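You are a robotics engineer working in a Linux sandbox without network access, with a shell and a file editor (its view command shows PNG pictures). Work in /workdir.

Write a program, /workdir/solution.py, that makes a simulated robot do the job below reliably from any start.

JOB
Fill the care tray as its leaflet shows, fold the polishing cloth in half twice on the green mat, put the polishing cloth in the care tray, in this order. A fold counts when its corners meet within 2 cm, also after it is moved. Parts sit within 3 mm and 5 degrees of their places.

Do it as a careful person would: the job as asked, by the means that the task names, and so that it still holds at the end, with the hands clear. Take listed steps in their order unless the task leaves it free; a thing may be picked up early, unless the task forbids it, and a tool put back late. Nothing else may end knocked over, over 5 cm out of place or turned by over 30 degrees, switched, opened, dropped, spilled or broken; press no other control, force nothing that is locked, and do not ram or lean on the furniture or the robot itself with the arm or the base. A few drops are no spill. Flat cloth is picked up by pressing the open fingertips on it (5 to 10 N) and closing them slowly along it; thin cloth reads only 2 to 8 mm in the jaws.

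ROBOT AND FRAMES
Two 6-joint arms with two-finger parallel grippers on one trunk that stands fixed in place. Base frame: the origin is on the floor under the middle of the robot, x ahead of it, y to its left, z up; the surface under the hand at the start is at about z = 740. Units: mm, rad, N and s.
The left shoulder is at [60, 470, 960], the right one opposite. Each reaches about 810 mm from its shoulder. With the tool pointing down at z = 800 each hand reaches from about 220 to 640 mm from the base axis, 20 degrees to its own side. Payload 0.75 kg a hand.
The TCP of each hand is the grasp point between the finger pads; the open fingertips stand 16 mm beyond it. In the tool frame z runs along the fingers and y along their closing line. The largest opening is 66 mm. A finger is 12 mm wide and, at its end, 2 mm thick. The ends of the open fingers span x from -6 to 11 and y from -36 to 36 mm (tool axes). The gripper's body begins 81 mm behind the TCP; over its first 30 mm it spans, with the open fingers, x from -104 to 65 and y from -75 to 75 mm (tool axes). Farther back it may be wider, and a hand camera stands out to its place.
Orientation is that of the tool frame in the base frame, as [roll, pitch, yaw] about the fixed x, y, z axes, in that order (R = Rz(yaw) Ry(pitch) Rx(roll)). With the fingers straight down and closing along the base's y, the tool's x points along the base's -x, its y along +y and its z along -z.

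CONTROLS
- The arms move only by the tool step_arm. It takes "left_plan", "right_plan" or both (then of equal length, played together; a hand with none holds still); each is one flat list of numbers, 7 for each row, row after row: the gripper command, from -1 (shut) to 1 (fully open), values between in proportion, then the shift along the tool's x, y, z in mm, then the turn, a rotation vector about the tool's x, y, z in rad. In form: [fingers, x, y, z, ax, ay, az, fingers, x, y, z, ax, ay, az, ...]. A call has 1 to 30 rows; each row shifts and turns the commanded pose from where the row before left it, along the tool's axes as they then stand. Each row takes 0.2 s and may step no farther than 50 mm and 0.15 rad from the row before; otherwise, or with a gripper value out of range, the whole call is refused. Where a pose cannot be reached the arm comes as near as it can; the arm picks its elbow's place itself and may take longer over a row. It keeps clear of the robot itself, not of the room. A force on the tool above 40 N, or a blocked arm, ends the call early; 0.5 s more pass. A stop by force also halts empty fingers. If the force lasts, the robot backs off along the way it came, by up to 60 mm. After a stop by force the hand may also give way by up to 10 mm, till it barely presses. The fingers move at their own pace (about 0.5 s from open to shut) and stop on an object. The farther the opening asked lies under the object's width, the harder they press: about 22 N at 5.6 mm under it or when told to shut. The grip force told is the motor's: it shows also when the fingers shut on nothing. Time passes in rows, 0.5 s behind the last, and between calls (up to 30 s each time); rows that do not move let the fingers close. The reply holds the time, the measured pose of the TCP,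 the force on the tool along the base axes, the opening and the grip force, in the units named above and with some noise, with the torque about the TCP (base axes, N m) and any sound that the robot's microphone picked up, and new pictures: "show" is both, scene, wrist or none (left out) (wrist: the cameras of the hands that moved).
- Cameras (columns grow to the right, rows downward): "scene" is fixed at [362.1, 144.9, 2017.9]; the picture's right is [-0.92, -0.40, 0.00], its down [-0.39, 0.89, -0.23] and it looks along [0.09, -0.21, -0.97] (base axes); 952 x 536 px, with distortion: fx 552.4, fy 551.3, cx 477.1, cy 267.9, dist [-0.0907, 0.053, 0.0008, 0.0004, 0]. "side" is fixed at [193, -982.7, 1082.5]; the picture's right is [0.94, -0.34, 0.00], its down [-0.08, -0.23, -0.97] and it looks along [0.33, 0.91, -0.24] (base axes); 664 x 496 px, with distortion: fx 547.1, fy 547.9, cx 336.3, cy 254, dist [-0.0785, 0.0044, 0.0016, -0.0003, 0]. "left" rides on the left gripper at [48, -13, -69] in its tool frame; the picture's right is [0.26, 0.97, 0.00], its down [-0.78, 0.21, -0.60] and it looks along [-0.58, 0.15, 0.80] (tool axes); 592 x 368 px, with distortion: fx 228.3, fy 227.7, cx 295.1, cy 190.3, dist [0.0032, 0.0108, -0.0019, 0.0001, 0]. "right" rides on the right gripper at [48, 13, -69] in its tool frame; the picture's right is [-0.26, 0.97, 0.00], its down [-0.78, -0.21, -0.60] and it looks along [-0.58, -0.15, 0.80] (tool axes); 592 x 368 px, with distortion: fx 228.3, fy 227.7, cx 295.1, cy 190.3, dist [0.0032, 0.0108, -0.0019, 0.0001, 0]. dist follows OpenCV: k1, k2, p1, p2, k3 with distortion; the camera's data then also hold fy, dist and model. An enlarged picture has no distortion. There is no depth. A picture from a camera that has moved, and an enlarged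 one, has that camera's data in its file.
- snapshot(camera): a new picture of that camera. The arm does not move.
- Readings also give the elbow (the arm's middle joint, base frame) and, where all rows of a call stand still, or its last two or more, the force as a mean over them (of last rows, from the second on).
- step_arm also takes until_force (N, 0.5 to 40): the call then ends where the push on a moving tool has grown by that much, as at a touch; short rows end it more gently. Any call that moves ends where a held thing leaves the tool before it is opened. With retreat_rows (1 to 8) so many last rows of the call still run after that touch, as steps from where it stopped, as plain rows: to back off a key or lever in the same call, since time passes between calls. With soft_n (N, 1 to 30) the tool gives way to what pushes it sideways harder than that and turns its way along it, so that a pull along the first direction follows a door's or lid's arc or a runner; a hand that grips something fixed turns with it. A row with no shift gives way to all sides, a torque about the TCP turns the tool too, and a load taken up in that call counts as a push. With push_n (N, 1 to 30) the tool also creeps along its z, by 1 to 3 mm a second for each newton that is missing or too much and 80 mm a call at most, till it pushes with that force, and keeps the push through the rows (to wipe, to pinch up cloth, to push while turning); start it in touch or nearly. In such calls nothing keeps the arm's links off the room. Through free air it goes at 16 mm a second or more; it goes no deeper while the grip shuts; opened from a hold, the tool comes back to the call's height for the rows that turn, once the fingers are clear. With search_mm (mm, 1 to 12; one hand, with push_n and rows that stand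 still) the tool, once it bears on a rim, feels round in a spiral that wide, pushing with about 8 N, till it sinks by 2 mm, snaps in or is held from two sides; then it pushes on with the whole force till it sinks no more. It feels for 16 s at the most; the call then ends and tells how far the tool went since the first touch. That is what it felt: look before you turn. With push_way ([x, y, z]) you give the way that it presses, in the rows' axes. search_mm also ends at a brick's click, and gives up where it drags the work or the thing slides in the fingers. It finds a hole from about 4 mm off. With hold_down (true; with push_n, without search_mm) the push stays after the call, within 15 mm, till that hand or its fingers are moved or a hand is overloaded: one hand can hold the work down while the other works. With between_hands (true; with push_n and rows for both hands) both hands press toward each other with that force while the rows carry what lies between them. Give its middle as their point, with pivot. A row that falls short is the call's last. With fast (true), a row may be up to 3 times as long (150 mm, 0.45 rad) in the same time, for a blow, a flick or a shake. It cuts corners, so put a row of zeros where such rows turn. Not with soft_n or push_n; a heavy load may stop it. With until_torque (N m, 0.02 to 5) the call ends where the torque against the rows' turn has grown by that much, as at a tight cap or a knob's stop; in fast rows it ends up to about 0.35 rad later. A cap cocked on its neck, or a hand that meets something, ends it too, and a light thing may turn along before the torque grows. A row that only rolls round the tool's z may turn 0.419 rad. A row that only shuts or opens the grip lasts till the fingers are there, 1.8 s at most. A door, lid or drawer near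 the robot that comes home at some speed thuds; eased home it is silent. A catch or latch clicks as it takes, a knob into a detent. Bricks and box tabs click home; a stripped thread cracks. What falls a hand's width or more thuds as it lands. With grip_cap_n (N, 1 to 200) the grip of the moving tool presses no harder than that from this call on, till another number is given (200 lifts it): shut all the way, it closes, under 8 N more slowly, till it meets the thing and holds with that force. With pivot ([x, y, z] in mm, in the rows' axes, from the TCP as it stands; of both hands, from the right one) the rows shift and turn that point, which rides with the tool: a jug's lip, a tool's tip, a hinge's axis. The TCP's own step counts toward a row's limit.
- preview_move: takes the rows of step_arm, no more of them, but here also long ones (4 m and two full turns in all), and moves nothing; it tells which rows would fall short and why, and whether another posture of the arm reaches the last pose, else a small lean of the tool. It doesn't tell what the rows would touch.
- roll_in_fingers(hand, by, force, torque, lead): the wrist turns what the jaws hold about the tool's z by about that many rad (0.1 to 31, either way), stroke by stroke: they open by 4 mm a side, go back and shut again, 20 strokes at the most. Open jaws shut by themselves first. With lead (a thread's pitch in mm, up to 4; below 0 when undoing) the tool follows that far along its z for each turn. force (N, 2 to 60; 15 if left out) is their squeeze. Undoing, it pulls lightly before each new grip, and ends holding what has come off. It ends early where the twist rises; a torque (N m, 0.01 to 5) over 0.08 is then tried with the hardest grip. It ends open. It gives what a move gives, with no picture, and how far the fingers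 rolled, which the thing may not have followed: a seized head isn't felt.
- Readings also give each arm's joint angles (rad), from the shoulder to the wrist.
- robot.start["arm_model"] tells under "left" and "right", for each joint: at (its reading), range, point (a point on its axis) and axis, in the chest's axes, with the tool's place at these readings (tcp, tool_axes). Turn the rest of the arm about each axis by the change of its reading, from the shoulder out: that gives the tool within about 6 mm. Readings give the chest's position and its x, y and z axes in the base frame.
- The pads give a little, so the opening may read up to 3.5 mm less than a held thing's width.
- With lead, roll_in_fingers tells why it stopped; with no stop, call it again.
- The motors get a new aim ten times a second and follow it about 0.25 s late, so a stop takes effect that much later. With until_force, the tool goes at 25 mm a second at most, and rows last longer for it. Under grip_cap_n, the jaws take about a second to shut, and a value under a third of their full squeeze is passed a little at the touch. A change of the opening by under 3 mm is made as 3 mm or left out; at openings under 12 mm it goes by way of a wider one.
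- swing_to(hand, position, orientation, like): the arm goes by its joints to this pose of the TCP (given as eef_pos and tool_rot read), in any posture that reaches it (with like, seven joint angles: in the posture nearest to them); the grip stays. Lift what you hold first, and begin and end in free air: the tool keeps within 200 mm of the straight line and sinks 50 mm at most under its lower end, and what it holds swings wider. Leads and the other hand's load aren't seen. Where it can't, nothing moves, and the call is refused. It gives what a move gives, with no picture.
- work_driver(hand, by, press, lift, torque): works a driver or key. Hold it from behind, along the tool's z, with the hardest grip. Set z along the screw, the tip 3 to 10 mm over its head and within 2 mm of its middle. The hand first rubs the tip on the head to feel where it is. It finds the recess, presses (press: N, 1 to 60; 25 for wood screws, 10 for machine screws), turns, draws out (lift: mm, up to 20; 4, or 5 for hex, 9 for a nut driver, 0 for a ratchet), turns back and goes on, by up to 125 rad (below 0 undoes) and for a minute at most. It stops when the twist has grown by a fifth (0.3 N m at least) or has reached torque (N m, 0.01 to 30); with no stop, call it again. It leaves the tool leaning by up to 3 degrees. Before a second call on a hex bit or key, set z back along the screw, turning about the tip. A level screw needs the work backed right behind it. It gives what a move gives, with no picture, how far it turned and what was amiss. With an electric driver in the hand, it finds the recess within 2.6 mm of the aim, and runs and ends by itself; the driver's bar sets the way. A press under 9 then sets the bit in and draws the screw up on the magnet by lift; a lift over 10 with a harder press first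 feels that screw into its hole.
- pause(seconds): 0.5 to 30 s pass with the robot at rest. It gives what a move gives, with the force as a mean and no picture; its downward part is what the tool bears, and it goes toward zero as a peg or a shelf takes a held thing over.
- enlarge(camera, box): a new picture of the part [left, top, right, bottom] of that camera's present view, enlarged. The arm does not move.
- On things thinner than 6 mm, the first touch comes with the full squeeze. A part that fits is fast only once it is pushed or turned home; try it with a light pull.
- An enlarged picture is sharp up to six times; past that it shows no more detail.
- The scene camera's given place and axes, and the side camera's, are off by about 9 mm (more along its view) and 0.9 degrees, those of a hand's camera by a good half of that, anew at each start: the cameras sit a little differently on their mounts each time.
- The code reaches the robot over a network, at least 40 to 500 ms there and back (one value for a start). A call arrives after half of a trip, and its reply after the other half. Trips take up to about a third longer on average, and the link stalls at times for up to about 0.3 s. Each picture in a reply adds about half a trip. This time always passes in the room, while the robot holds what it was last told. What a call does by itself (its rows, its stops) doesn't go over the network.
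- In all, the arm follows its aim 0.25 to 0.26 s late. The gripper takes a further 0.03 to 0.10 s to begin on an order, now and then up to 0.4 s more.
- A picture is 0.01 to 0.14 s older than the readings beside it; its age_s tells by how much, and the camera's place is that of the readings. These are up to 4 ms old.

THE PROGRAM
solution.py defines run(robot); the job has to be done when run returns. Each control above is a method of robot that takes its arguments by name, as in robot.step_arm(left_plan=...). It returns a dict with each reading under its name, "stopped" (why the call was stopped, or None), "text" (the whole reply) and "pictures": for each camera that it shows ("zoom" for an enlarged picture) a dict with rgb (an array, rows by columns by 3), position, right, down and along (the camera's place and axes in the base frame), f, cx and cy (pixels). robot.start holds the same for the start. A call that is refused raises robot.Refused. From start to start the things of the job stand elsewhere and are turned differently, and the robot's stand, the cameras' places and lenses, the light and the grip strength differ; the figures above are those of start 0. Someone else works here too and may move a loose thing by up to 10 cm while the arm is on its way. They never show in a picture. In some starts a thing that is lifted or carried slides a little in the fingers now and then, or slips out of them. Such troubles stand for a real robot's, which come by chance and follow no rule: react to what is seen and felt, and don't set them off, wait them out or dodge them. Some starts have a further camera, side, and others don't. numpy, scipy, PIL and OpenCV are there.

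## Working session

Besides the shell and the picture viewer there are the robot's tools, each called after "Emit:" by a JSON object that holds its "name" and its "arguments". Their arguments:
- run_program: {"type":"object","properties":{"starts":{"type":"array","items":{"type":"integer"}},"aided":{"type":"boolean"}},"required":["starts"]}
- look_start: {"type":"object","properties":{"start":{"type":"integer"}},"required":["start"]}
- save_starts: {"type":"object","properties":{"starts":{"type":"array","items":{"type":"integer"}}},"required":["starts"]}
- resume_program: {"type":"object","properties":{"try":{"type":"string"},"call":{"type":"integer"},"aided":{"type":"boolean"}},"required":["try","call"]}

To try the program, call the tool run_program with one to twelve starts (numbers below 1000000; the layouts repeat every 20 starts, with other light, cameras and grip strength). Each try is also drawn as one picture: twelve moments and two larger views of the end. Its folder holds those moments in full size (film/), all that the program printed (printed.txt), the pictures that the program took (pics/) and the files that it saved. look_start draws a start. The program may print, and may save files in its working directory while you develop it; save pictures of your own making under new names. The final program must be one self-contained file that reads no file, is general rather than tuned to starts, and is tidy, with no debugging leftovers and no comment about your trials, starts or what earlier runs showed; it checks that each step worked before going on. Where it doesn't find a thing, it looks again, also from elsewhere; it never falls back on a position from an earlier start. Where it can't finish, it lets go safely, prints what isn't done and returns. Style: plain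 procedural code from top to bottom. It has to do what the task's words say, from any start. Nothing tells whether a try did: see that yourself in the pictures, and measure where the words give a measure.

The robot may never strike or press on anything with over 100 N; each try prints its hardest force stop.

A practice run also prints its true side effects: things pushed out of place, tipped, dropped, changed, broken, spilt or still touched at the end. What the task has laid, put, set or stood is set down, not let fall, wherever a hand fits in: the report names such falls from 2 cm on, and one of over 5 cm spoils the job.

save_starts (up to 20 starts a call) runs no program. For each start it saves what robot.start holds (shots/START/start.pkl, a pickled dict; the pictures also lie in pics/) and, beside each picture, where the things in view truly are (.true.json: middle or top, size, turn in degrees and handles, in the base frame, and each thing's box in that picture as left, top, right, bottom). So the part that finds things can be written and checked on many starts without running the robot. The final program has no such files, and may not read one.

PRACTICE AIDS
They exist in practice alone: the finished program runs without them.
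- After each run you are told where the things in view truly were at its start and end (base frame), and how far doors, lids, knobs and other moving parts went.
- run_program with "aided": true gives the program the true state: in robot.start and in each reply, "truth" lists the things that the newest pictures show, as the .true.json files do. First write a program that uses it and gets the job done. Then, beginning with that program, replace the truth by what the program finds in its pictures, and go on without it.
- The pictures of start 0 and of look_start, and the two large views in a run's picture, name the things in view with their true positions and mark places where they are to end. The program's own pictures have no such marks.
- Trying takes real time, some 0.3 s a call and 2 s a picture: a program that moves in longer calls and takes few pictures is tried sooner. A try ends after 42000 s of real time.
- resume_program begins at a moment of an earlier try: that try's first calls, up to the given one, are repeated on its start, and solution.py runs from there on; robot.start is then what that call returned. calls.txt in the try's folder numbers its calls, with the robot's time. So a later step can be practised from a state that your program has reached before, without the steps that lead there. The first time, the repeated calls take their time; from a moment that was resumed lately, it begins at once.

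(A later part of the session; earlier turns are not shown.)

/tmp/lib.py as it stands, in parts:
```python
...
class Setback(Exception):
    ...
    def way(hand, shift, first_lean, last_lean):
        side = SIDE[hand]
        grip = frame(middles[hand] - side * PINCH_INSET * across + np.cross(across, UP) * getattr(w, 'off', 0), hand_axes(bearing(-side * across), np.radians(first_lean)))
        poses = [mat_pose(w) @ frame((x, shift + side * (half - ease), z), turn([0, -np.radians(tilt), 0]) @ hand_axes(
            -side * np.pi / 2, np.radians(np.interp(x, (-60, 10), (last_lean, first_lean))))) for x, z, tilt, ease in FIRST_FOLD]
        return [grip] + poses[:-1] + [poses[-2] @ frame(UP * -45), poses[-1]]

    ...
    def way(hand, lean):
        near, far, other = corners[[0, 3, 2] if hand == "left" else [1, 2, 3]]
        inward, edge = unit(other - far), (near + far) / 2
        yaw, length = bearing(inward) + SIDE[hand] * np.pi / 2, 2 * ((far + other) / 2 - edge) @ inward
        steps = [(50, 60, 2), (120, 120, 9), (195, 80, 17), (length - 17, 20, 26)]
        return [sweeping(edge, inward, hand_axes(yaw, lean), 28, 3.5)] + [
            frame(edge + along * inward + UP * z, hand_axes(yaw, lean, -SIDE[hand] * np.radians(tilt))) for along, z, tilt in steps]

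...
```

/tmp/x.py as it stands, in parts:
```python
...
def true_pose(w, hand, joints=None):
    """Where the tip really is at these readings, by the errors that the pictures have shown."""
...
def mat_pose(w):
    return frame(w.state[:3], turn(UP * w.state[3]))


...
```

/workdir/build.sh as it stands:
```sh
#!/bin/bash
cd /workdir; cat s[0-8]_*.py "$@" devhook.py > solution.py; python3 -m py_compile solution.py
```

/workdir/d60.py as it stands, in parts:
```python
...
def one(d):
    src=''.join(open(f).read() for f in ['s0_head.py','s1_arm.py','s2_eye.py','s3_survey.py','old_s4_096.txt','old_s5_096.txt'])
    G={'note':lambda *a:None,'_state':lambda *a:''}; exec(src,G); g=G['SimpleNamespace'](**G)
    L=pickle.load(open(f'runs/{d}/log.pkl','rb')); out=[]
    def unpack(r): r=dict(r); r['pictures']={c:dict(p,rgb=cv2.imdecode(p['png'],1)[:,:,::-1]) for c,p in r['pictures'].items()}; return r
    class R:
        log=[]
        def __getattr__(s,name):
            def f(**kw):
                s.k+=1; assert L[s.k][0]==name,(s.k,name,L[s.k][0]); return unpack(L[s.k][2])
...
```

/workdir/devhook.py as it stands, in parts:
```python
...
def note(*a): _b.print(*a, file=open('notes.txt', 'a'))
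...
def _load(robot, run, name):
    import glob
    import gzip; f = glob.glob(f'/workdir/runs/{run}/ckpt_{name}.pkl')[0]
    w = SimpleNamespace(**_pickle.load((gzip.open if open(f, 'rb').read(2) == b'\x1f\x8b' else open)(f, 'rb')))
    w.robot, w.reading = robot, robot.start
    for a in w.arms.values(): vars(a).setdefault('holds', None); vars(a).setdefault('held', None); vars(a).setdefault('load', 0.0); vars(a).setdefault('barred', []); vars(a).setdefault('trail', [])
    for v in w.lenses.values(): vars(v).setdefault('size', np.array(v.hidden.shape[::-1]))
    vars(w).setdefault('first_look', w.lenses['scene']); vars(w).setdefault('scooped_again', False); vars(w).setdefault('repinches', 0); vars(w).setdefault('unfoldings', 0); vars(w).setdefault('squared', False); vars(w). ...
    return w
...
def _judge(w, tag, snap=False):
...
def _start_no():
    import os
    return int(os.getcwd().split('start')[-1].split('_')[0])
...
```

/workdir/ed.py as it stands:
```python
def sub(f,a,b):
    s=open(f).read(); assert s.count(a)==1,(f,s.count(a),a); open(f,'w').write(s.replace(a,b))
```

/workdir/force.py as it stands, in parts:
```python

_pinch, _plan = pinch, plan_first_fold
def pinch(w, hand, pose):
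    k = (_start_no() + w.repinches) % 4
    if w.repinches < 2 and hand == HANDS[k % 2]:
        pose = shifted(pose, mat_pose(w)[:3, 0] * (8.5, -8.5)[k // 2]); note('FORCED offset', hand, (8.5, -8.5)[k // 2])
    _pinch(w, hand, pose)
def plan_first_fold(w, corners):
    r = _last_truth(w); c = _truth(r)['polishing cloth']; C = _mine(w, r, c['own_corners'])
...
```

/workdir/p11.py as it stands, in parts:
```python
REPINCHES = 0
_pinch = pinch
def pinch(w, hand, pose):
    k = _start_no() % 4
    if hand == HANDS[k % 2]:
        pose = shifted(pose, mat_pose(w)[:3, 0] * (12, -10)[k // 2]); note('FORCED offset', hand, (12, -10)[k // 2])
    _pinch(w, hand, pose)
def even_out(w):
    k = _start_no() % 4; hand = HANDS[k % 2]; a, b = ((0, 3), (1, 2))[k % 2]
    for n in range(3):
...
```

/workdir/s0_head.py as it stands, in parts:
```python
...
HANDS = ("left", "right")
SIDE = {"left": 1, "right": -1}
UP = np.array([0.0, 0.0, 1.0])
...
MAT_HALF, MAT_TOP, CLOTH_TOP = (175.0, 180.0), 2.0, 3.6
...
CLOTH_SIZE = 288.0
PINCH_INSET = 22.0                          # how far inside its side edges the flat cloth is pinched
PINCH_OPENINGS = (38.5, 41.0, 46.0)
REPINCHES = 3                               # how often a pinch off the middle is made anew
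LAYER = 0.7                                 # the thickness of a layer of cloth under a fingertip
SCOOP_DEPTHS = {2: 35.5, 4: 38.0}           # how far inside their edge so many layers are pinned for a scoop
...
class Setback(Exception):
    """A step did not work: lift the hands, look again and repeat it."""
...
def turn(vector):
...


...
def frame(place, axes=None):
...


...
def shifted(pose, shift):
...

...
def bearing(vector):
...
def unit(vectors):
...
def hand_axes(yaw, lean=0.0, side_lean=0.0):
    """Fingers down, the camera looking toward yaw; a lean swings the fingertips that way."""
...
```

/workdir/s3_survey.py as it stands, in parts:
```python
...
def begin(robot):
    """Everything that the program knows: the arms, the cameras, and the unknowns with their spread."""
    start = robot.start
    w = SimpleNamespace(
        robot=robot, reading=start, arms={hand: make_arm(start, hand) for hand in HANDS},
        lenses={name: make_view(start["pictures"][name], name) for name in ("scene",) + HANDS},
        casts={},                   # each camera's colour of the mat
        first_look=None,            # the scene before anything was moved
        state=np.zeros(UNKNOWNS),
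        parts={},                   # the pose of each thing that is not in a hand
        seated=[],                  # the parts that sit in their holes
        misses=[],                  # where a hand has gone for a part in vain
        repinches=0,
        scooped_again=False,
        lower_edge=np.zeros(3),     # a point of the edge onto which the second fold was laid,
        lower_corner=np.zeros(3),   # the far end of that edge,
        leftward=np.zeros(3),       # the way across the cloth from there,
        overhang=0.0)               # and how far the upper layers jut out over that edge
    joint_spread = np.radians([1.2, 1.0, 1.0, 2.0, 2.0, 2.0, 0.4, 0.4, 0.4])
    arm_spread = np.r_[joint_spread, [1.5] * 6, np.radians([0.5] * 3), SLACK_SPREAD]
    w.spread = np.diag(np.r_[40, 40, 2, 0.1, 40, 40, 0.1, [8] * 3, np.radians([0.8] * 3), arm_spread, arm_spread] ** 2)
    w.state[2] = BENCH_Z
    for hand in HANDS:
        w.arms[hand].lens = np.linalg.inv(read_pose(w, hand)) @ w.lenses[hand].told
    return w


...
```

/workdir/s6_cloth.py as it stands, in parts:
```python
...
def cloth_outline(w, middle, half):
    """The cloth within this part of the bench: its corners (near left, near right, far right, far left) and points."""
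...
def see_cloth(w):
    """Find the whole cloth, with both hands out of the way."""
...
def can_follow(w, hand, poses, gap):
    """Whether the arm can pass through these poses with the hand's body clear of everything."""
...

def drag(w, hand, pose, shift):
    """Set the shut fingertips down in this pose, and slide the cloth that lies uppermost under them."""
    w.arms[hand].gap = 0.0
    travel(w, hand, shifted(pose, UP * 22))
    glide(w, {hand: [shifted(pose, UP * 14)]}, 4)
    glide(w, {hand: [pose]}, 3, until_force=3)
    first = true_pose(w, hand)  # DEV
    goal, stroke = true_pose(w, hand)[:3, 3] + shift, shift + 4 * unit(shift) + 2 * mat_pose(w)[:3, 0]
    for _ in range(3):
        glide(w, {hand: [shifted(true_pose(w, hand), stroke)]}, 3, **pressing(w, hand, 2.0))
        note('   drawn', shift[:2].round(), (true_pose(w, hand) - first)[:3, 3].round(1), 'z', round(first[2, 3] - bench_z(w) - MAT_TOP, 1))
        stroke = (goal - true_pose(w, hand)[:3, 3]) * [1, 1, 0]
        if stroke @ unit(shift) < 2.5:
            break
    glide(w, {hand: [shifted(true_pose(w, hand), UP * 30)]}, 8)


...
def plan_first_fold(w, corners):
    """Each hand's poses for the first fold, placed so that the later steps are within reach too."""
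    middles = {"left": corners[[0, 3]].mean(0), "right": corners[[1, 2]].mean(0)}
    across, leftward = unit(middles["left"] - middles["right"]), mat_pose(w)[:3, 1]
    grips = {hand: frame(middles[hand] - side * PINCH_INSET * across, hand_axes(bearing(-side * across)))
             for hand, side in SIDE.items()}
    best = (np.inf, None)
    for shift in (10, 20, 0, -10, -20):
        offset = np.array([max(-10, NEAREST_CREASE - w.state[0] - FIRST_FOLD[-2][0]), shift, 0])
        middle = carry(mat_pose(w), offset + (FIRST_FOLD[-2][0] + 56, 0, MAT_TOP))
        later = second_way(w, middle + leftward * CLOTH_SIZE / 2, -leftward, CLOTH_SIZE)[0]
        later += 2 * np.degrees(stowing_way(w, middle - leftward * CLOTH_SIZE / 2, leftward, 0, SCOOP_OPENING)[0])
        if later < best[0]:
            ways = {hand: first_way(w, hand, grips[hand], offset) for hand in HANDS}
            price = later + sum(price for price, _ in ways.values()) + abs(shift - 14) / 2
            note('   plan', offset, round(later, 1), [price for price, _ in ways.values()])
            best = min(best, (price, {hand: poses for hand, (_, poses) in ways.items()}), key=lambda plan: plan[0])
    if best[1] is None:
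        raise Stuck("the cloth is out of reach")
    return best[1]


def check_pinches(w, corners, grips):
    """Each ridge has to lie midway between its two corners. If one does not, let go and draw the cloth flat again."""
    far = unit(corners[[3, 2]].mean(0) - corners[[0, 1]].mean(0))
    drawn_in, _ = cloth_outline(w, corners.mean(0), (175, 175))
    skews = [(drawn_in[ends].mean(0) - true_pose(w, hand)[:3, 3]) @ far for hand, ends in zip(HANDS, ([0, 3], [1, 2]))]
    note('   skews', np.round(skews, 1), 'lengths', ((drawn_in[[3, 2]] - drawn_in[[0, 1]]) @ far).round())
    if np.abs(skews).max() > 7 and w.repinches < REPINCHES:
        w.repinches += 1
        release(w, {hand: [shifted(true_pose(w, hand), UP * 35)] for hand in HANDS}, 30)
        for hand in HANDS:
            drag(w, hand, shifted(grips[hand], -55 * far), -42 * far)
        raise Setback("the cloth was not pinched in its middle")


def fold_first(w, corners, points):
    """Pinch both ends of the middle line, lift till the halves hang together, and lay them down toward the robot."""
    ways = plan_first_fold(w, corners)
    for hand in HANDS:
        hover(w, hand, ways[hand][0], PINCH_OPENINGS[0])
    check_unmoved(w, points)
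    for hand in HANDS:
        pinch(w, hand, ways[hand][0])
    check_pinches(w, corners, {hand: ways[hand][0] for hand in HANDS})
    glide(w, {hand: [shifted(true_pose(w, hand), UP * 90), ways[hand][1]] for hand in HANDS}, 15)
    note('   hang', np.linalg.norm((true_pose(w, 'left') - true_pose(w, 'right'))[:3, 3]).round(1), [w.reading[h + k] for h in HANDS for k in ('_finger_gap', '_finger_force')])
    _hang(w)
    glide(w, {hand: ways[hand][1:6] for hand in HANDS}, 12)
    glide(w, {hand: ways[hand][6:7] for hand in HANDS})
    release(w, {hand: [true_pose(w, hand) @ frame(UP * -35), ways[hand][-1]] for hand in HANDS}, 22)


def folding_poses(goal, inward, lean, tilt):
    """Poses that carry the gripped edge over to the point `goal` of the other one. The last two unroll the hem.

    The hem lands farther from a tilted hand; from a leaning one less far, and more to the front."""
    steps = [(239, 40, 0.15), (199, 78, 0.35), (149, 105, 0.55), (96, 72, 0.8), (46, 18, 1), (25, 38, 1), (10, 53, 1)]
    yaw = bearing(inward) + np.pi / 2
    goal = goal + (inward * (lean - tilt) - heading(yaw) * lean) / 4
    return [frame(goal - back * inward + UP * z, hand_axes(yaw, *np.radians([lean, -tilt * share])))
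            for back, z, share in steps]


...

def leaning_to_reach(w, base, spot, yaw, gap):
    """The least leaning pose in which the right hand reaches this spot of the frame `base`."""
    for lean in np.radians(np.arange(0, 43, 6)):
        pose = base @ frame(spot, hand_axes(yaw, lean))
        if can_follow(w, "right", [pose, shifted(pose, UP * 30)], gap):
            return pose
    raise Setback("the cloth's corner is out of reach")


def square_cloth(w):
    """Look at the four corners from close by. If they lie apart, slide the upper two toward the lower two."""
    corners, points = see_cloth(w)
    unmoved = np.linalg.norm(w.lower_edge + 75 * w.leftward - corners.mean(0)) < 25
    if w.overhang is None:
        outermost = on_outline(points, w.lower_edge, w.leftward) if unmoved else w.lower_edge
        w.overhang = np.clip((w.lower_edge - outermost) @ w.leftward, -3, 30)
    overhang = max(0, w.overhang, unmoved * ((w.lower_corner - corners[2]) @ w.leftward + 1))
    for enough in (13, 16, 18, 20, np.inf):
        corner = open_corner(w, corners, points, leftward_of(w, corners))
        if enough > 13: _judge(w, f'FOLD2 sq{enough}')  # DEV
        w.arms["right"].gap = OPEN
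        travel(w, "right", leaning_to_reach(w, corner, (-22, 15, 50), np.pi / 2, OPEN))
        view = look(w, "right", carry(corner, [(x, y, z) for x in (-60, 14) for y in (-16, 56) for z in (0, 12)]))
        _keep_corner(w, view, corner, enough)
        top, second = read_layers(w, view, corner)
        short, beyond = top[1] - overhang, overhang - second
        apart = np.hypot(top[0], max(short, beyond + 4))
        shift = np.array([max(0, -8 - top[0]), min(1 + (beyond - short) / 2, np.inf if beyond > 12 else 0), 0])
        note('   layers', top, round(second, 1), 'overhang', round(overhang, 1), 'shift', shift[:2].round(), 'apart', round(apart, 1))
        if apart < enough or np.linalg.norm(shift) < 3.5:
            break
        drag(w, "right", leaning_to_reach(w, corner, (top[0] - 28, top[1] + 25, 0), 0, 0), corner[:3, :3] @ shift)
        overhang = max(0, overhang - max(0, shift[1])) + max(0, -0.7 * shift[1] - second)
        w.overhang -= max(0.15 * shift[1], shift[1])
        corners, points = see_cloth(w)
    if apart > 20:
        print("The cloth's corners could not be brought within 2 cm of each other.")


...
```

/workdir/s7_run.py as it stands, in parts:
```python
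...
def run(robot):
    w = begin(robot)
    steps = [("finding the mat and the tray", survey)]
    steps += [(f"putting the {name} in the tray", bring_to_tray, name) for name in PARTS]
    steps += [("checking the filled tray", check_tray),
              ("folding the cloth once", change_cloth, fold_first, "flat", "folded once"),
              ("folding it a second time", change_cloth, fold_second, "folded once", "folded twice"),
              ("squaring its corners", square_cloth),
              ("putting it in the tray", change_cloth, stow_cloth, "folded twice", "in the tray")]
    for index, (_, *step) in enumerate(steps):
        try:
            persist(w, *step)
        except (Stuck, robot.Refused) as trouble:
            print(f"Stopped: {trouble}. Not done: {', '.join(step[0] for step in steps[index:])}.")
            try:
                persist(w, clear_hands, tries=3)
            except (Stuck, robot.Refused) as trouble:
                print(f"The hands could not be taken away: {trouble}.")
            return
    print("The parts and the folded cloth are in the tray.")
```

```bash
cd /workdir && for s in 541 547; do echo == $s; grep -A60 "checkpoint step9" runs/121_start$s/notes.txt | grep -vE "step [0-9]|outside|plan|felt|jog" | cut -c1-200 | head -40; done
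```

```text
== 541
checkpoint step9 after call 268
   cloth [[-141, 161], [-123, -114], [162, -81], [146, 171]] area 767
   land left [-1.9  2.9]
   land left [ 0.3 -2.4]
   land left [ 0.4 -1.1]
   closed 2.3 10
   weak 2.3 10.1
   shut 2.0 25
   land right [-0.8 -0.8]
   closed 2.3 11
   weak 2.3 10.7
   shut 2.0 25
   hang 247.6 [2.0, 25.4, 2.0, 24.9]
   HANG near, far [116, 130, 135, 132]
   cloth [[-160, 147], [-165, -137], [-24, -137], [-24, 148]] area 403
FOLD1 gaps 26 9 [-24, 9, 0] [1, 9, -2] top 769.0
checkpoint step10 after call 299
   cloth [[-160, 147], [-165, -138], [-24, -137], [-24, 148]] area 403
fold 2: left lean 0 tilt 24 pull 90 length 292
   land left [-3.1 -3.4]
   land left [2.5 2.5]
   land left [0.6 0.6]
   swept [23.  36.1] [0.7 4.2] 16.4
   closed 13.5 0
   weak 3.3 2.6
   shut 2.6 25
   lifted 2.6 26
SETBACK the left hand may hold only the upper layer 327
   cloth [[-169, 149], [-163, -137], [-23, -133], [-29, 154]] area 402
fold 2: left lean 0 tilt 24 pull 90 length 281
   land left [-0.4 -1.1]
   swept [27.8 41.5] [1.  4.7] 10.0
   closed 14.2 0
   shut 2.6 28
   lifted 2.6 28
   cloth [[-170, 79], [-176, -40], [-35, -41], [-33, 79]] area 171
   pulled [-13.  94.   0.] yaw -90.6 taut 244.6
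== 547
checkpoint step9 after call 259
   cloth [[-153, 134], [-119, -141], [162, -93], [133, 160]] area 770
   land left [-0.4  2.2]
   closed 2.6 4
   shut 2.2 25
   land right [-1.6 -3.5]
   land right [1.5 4. ]
   land right [ 0.8 -0.3]
   closed 2.6 7
   weak 2.4 5.7
   shut 2.2 22
   hang 238.6 [2.2, 25.0, 2.2, 20.5]
   HANG near, far [147, 110, 135, 133]
   cloth [[-121, 159], [-118, -126], [25, -126], [4, 170]] area 401
FOLD1 gaps 16 11 [10, -11, -7] [0, -11, -2] top 760.0
checkpoint step10 after call 289
   cloth [[-121, 159], [-118, -126], [25, -126], [4, 170]] area 401
fold 2: left lean 0 tilt 12 pull 30 length 291
   land left [-1.1 -2.7]
   land left [0.9 2.1]
   swept [20.2 33.1] [1.9 5.5] 17.8
   closed 13.4 1
   weak 3.1 5.1
   shut 2.6 16
   lifted 2.4 17
SETBACK the left hand may hold only the upper layer 314
   cloth [[-121, 159], [-118, -126], [25, -126], [19, 160]] area 411
fold 2: left lean 0 tilt 6 pull 30 length 292
   land left [-1.4 -1.2]
   swept [20.8 34.2] [2.  5.7] 16.3
   closed 13.9 1
   weak 7.0 10.6
   shut 6.6 14
   lifted 3.7 7
   cloth [[-117, 28], [-117, -94], [24, -94], [25, 29]] area 177
   pulled [ 0. 32.  0.] yaw -89.0 taut 256.4
FOLD1 gaps 42 13 [10, 2, -41] [-1, -13, -2] top 797.0
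   laid [ 1.  1. -1.] 3.5
```

```bash
cd /workdir && cat d114.py; for d in runs/1[0-2]*_start*; do n=${d#runs/}; n=${n%%_*}; [ $n -ge 128 ] && continue; [ -f $d/notes.txt ] || continue; f=$(grep -m1 -E "^FOLD1 gaps" $d/notes.txt | awk '{print ($3>$4)?$3:$4}'); [ -n "$f" ] && echo $f; done | sort -n | uniq -c | awk '{printf "%s:%s ", $2, $1}'
```

```text
import sys,pickle,glob,re,numpy as np,types,cv2
src=''.join(open(f).read() for f in sorted(glob.glob('s[0-8]_*.py'))); G={'note':lambda *a:None}; exec(src,G); g=types.SimpleNamespace(**G)
R=[]
for f in sorted(glob.glob('runs/*/log.pkl')):
    if int(f[5:8])<71: continue
    L=pickle.load(open(f,'rb')); last=None
    for i,(n,kw,r) in enumerate(L):
        c=[t for t in r.get('truth',[]) if t['name']=='polishing cloth' and 0.4<t['lies_open']<0.62 and t['top_z']<775]
        if not(n=='enlarge' and kw['camera']=='scene' and c): continue
        C=np.array(c[0]['own_corners']); d=(C[[0,1]]-C[[3,2]])[:,:2].astype(int).tolist()
        if d==last or np.abs(d).max()>70: continue
        if min(r0[h+'_eef_pos'][2] for r0 in [next(x[2] for x in L[i::-1] if 'left_eef_pos' in x[2])] for h in g.HANDS)<930: continue
        last=d; p=dict(r['pictures']['zoom']); p['rgb']=cv2.imdecode(p['png'],1)[:,:,::-1]; v=g.make_view(p,'scene'); v.pose=v.told
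        grid=g.ground_grid(C.mean(0)-[70,0,0],(120,190),0.7,743.6); px=g.project(v,grid.reshape(-1,3)).reshape(*grid.shape[:2],2).astype(np.float32)
        im=np.log(cv2.remap(np.ascontiguousarray(p['rgb']),px[...,0],px[...,1],cv2.INTER_LINEAR)+4.)
        m=g.largest_patch(g.ndimage.binary_opening((im[...,1]-im[...,2]>.45)&(im[...,0]-im[...,2]>.55),np.ones((3,3)))); pts=grid[g.ndimage.binary_fill_holes(m)]
        if len(pts)<60000: continue
        yaw=g.wrap(np.radians(cv2.minAreaRect(pts[:,:2].astype(np.float32))[2]),np.pi/2); cs=np.array([pts[(pts@g.heading(yaw+np.radians(a))).argmax()] for a in (135,-135,-45,45)])
        across=g.unit(cs[0]-cs[1]); R.append((np.abs(d).max(),f"{f[5:8]}_{f[-11:-8]} {str(d):24s} width {np.ptp(pts@across):.1f} crease {np.linalg.norm(cs[0]-cs[1]):.1f} spread {np.ptp(pts@across)-np.linalg.norm(cs[0]-cs[1]):.1f} area {len(pts)*.0049:.0f}",np.ptp(pts@across)-np.linalg.norm(cs[0]-cs[1])))
print('good',np.sort([round(r[2],1) for r in R if r[0]<=4]))
for r in sorted(R):
    if r[0]>4: print(r[1])
2:28 3:18 4:10 5:2 6:1 8:1 10:1 15:1 16:1 26:1 
```

```bash
cd /workdir && python3 - <<'EOF'
from ed import sub
import re
s=open('s6_cloth.py').read()
a=s.index('def check_pinches'); b=s.index('def fold_first')
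s=s[:a]+'''def find_skews(w, corners):
    """Each hand that has not pinched midway between its two corners, and how much nearer than that it holds."""
    far, (drawn_in, _) = unit(corners[[3, 2]].sum(0) - corners[[0, 1]].sum(0)), cloth_outline(w, corners.mean(0), 175)
    skews = {hand: (drawn_in[ENDS[hand]].mean(0) - true_pose(w, hand)[:3, 3]) @ far for hand in HANDS}
    note('   skews', np.round(list(skews.values()), 1), 'lengths', ((drawn_in[[3, 2]] - drawn_in[[0, 1]]) @ far).round())
    in_view = {hand: np.ptp(drawn_in[ENDS[hand]] @ far) > 0.8 * CLOTH_SIZE for hand in HANDS}
    return {hand: skew for hand, skew in skews.items() if in_view[hand] and not -5 < skew < 6.5}


def turned_ahead(w, ways, hand, ahead):
    """The hands' ways, turned so that this hand lays its end down farther ahead, if the arms can follow."""
    pivot = frame(ways[HANDS[hand == "left"]][-3][:3, 3])
    swing = pivot @ frame(0, turn(-UP * SIDE[hand] * ahead / CLOTH_SIZE)) @ np.linalg.inv(pivot)
    turned = {name: way[:1] + [swing @ pose for pose in way[1:]] for name, way in ways.items()}
    note('   turned', [can_follow(w, name, way, 30) for name, way in turned.items()])
    return turned if all(can_follow(w, name, way, 30) for name, way in turned.items()) else ways


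'''+s[b:]
s=s.replace('''    check_pinches(w, corners, {hand: ways[hand][0] for hand in HANDS})
''','''    w.skews = find_skews(w, corners)
    for hand, skew in w.skews.items():
        ways = turned_ahead(w, ways, hand, 2.5 * skew) if skew > 0 else ways
''')
a=s.index('def leaning_to_reach'); b=s.index('def square_cloth')
s=s[:a]+s[b:]
a=s.index('def folding_poses')
s=s[:a]+'''def even_fold(w):
    """Where a pinch was off the middle and the outline shows it, slide the upper half into line with the lower one."""
    for hand, skew in w.skews.items():
        corners, points = see_cloth(w)
        crease, (near, end) = corners[0] - corners[1], corners[ENDS[hand]]
        far = unit(end - near)
        flare = np.ptp(points @ unit(crease)) - np.linalg.norm(crease)
        excess = min(abs(skew), max(flare, (end - near) @ far - CLOTH_SIZE / 2))
        note('EVEN', hand, 'skew', round(skew, 1), 'flare', round(flare, 1), 'depth', round((end - near) @ far))
        if excess > 5 and max(flare, abs(skew)) > 8:
            inward, (gain, depth) = SIDE[hand] * np.cross(far, UP), (-2.8, 62) if skew > 0 else (2.2, 80)
            spot = near + depth * far + 28 * inward + UP * (MAT_TOP - CLOTH_TOP)
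            pose = leaning_to_reach(w, hand, frame(spot), 0, bearing(spot - w.arms[hand].shoulder), 0)
            drag(w, hand, pose, gain * excess * (far + 0.23 * inward))
            _x = see_cloth(w), _judge(w, 'FOLD1')


'''+s[a:]
a=s.index('def drag')
s=s[:a]+'''def leaning_to_reach(w, hand, base, spot, yaw, gap):
    """The least leaning pose in which the hand reaches this spot of the frame `base`."""
    for lean in np.radians(np.arange(0, 43, 6)):
        pose = base @ frame(spot, hand_axes(yaw, lean))
        if can_follow(w, hand, [pose, shifted(pose, UP * 30)], gap):
            return pose
    raise Setback("the cloth's corner is out of reach")


'''+s[a:]
s=s.replace('leaning_to_reach(w, corner, (-22','leaning_to_reach(w, "right", corner, (-22')
s=s.replace('''        drag(w, "right", leaning_to_reach(w, corner, (top[0] - 28, top[1] + 25, 0), 0, 0), corner[:3, :3] @ shift)
''','''        pose = leaning_to_reach(w, "right", corner, (top[0] - 28, top[1] + 25, 0), 0, 0)
        drag(w, "right", pose, corner[:3, :3] @ shift)
''')
s=s.replace('cloth_outline(w, corners.mean(0), 175)','cloth_outline(w, corners.mean(0), (175, 175))')
s=s.replace('''    far, (drawn_in, _) = unit(corners[[3, 2]].sum(0) - corners[[0, 1]].sum(0)), cloth_outline(w, corners.mean(0), (175, 175))
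''','''    far = unit(corners[[3, 2]].mean(0) - corners[[0, 1]].mean(0))
    drawn_in, _ = cloth_outline(w, corners.mean(0), (175, 175))
''')
s=s.replace('''    middles = {"left": corners[[0, 3]].mean(0), "right": corners[[1, 2]].mean(0)}
''','''    middles = {hand: corners[ENDS[hand]].mean(0) for hand in HANDS}
''')
s=s.replace('''        if excess > 5 and max(flare, abs(skew)) > 8:
''','''        if shown > 8:
''').replace('''        excess = min(abs(skew), max(flare, (end - near) @ far - CLOTH_SIZE / 2))
''','''        shown = max(flare, (end - near) @ far - CLOTH_SIZE / 2)
''').replace('gain * excess * (far','gain * min(abs(skew), shown) * (far')
open('s6_cloth.py','w').write(s)
sub('s0_head.py','REPINCHES = 3                               # how often a pinch off the middle is made anew\n','')
sub('s0_head.py','PINCH_INSET = 22.0 ','ENDS = {"left": [0, 3], "right": [1, 2]}    # the near and the far corner on each side\nPINCH_INSET = 22.0 ')
sub('s3_survey.py','        repinches=0,\n','        skews={},                   # how far off the middle a hand has pinched the flat cloth\n')
sub('s7_run.py','''              ("folding it a second time"''','''              ("evening out that fold", even_fold),
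              ("folding it a second time"''')
sub('devhook.py',"vars(w).setdefault('repinches', 0)","vars(w).setdefault('skews', {})")
open('force.py','w').write('''
_pinch = pinch
def pinch(w, hand, pose):
    k = _start_no() // 20 % 4
    if hand == HANDS[k % 2]:
        pose = shifted(pose, mat_pose(w)[:3, 0] * (11, -9)[k // 2]); note('FORCED offset', hand, (11, -9)[k // 2])
    _pinch(w, hand, pose)
''')
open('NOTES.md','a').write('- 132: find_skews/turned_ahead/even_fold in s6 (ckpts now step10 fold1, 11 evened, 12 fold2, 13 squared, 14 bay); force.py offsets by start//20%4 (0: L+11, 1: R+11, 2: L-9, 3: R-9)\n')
EOF
python3 final.py /tmp/f.py; ./build.sh r1.py force.py; grep -n "^def " s6_cloth.py | wc -l
```

```text
unused top: []
2149 lines; longest 120
39
```

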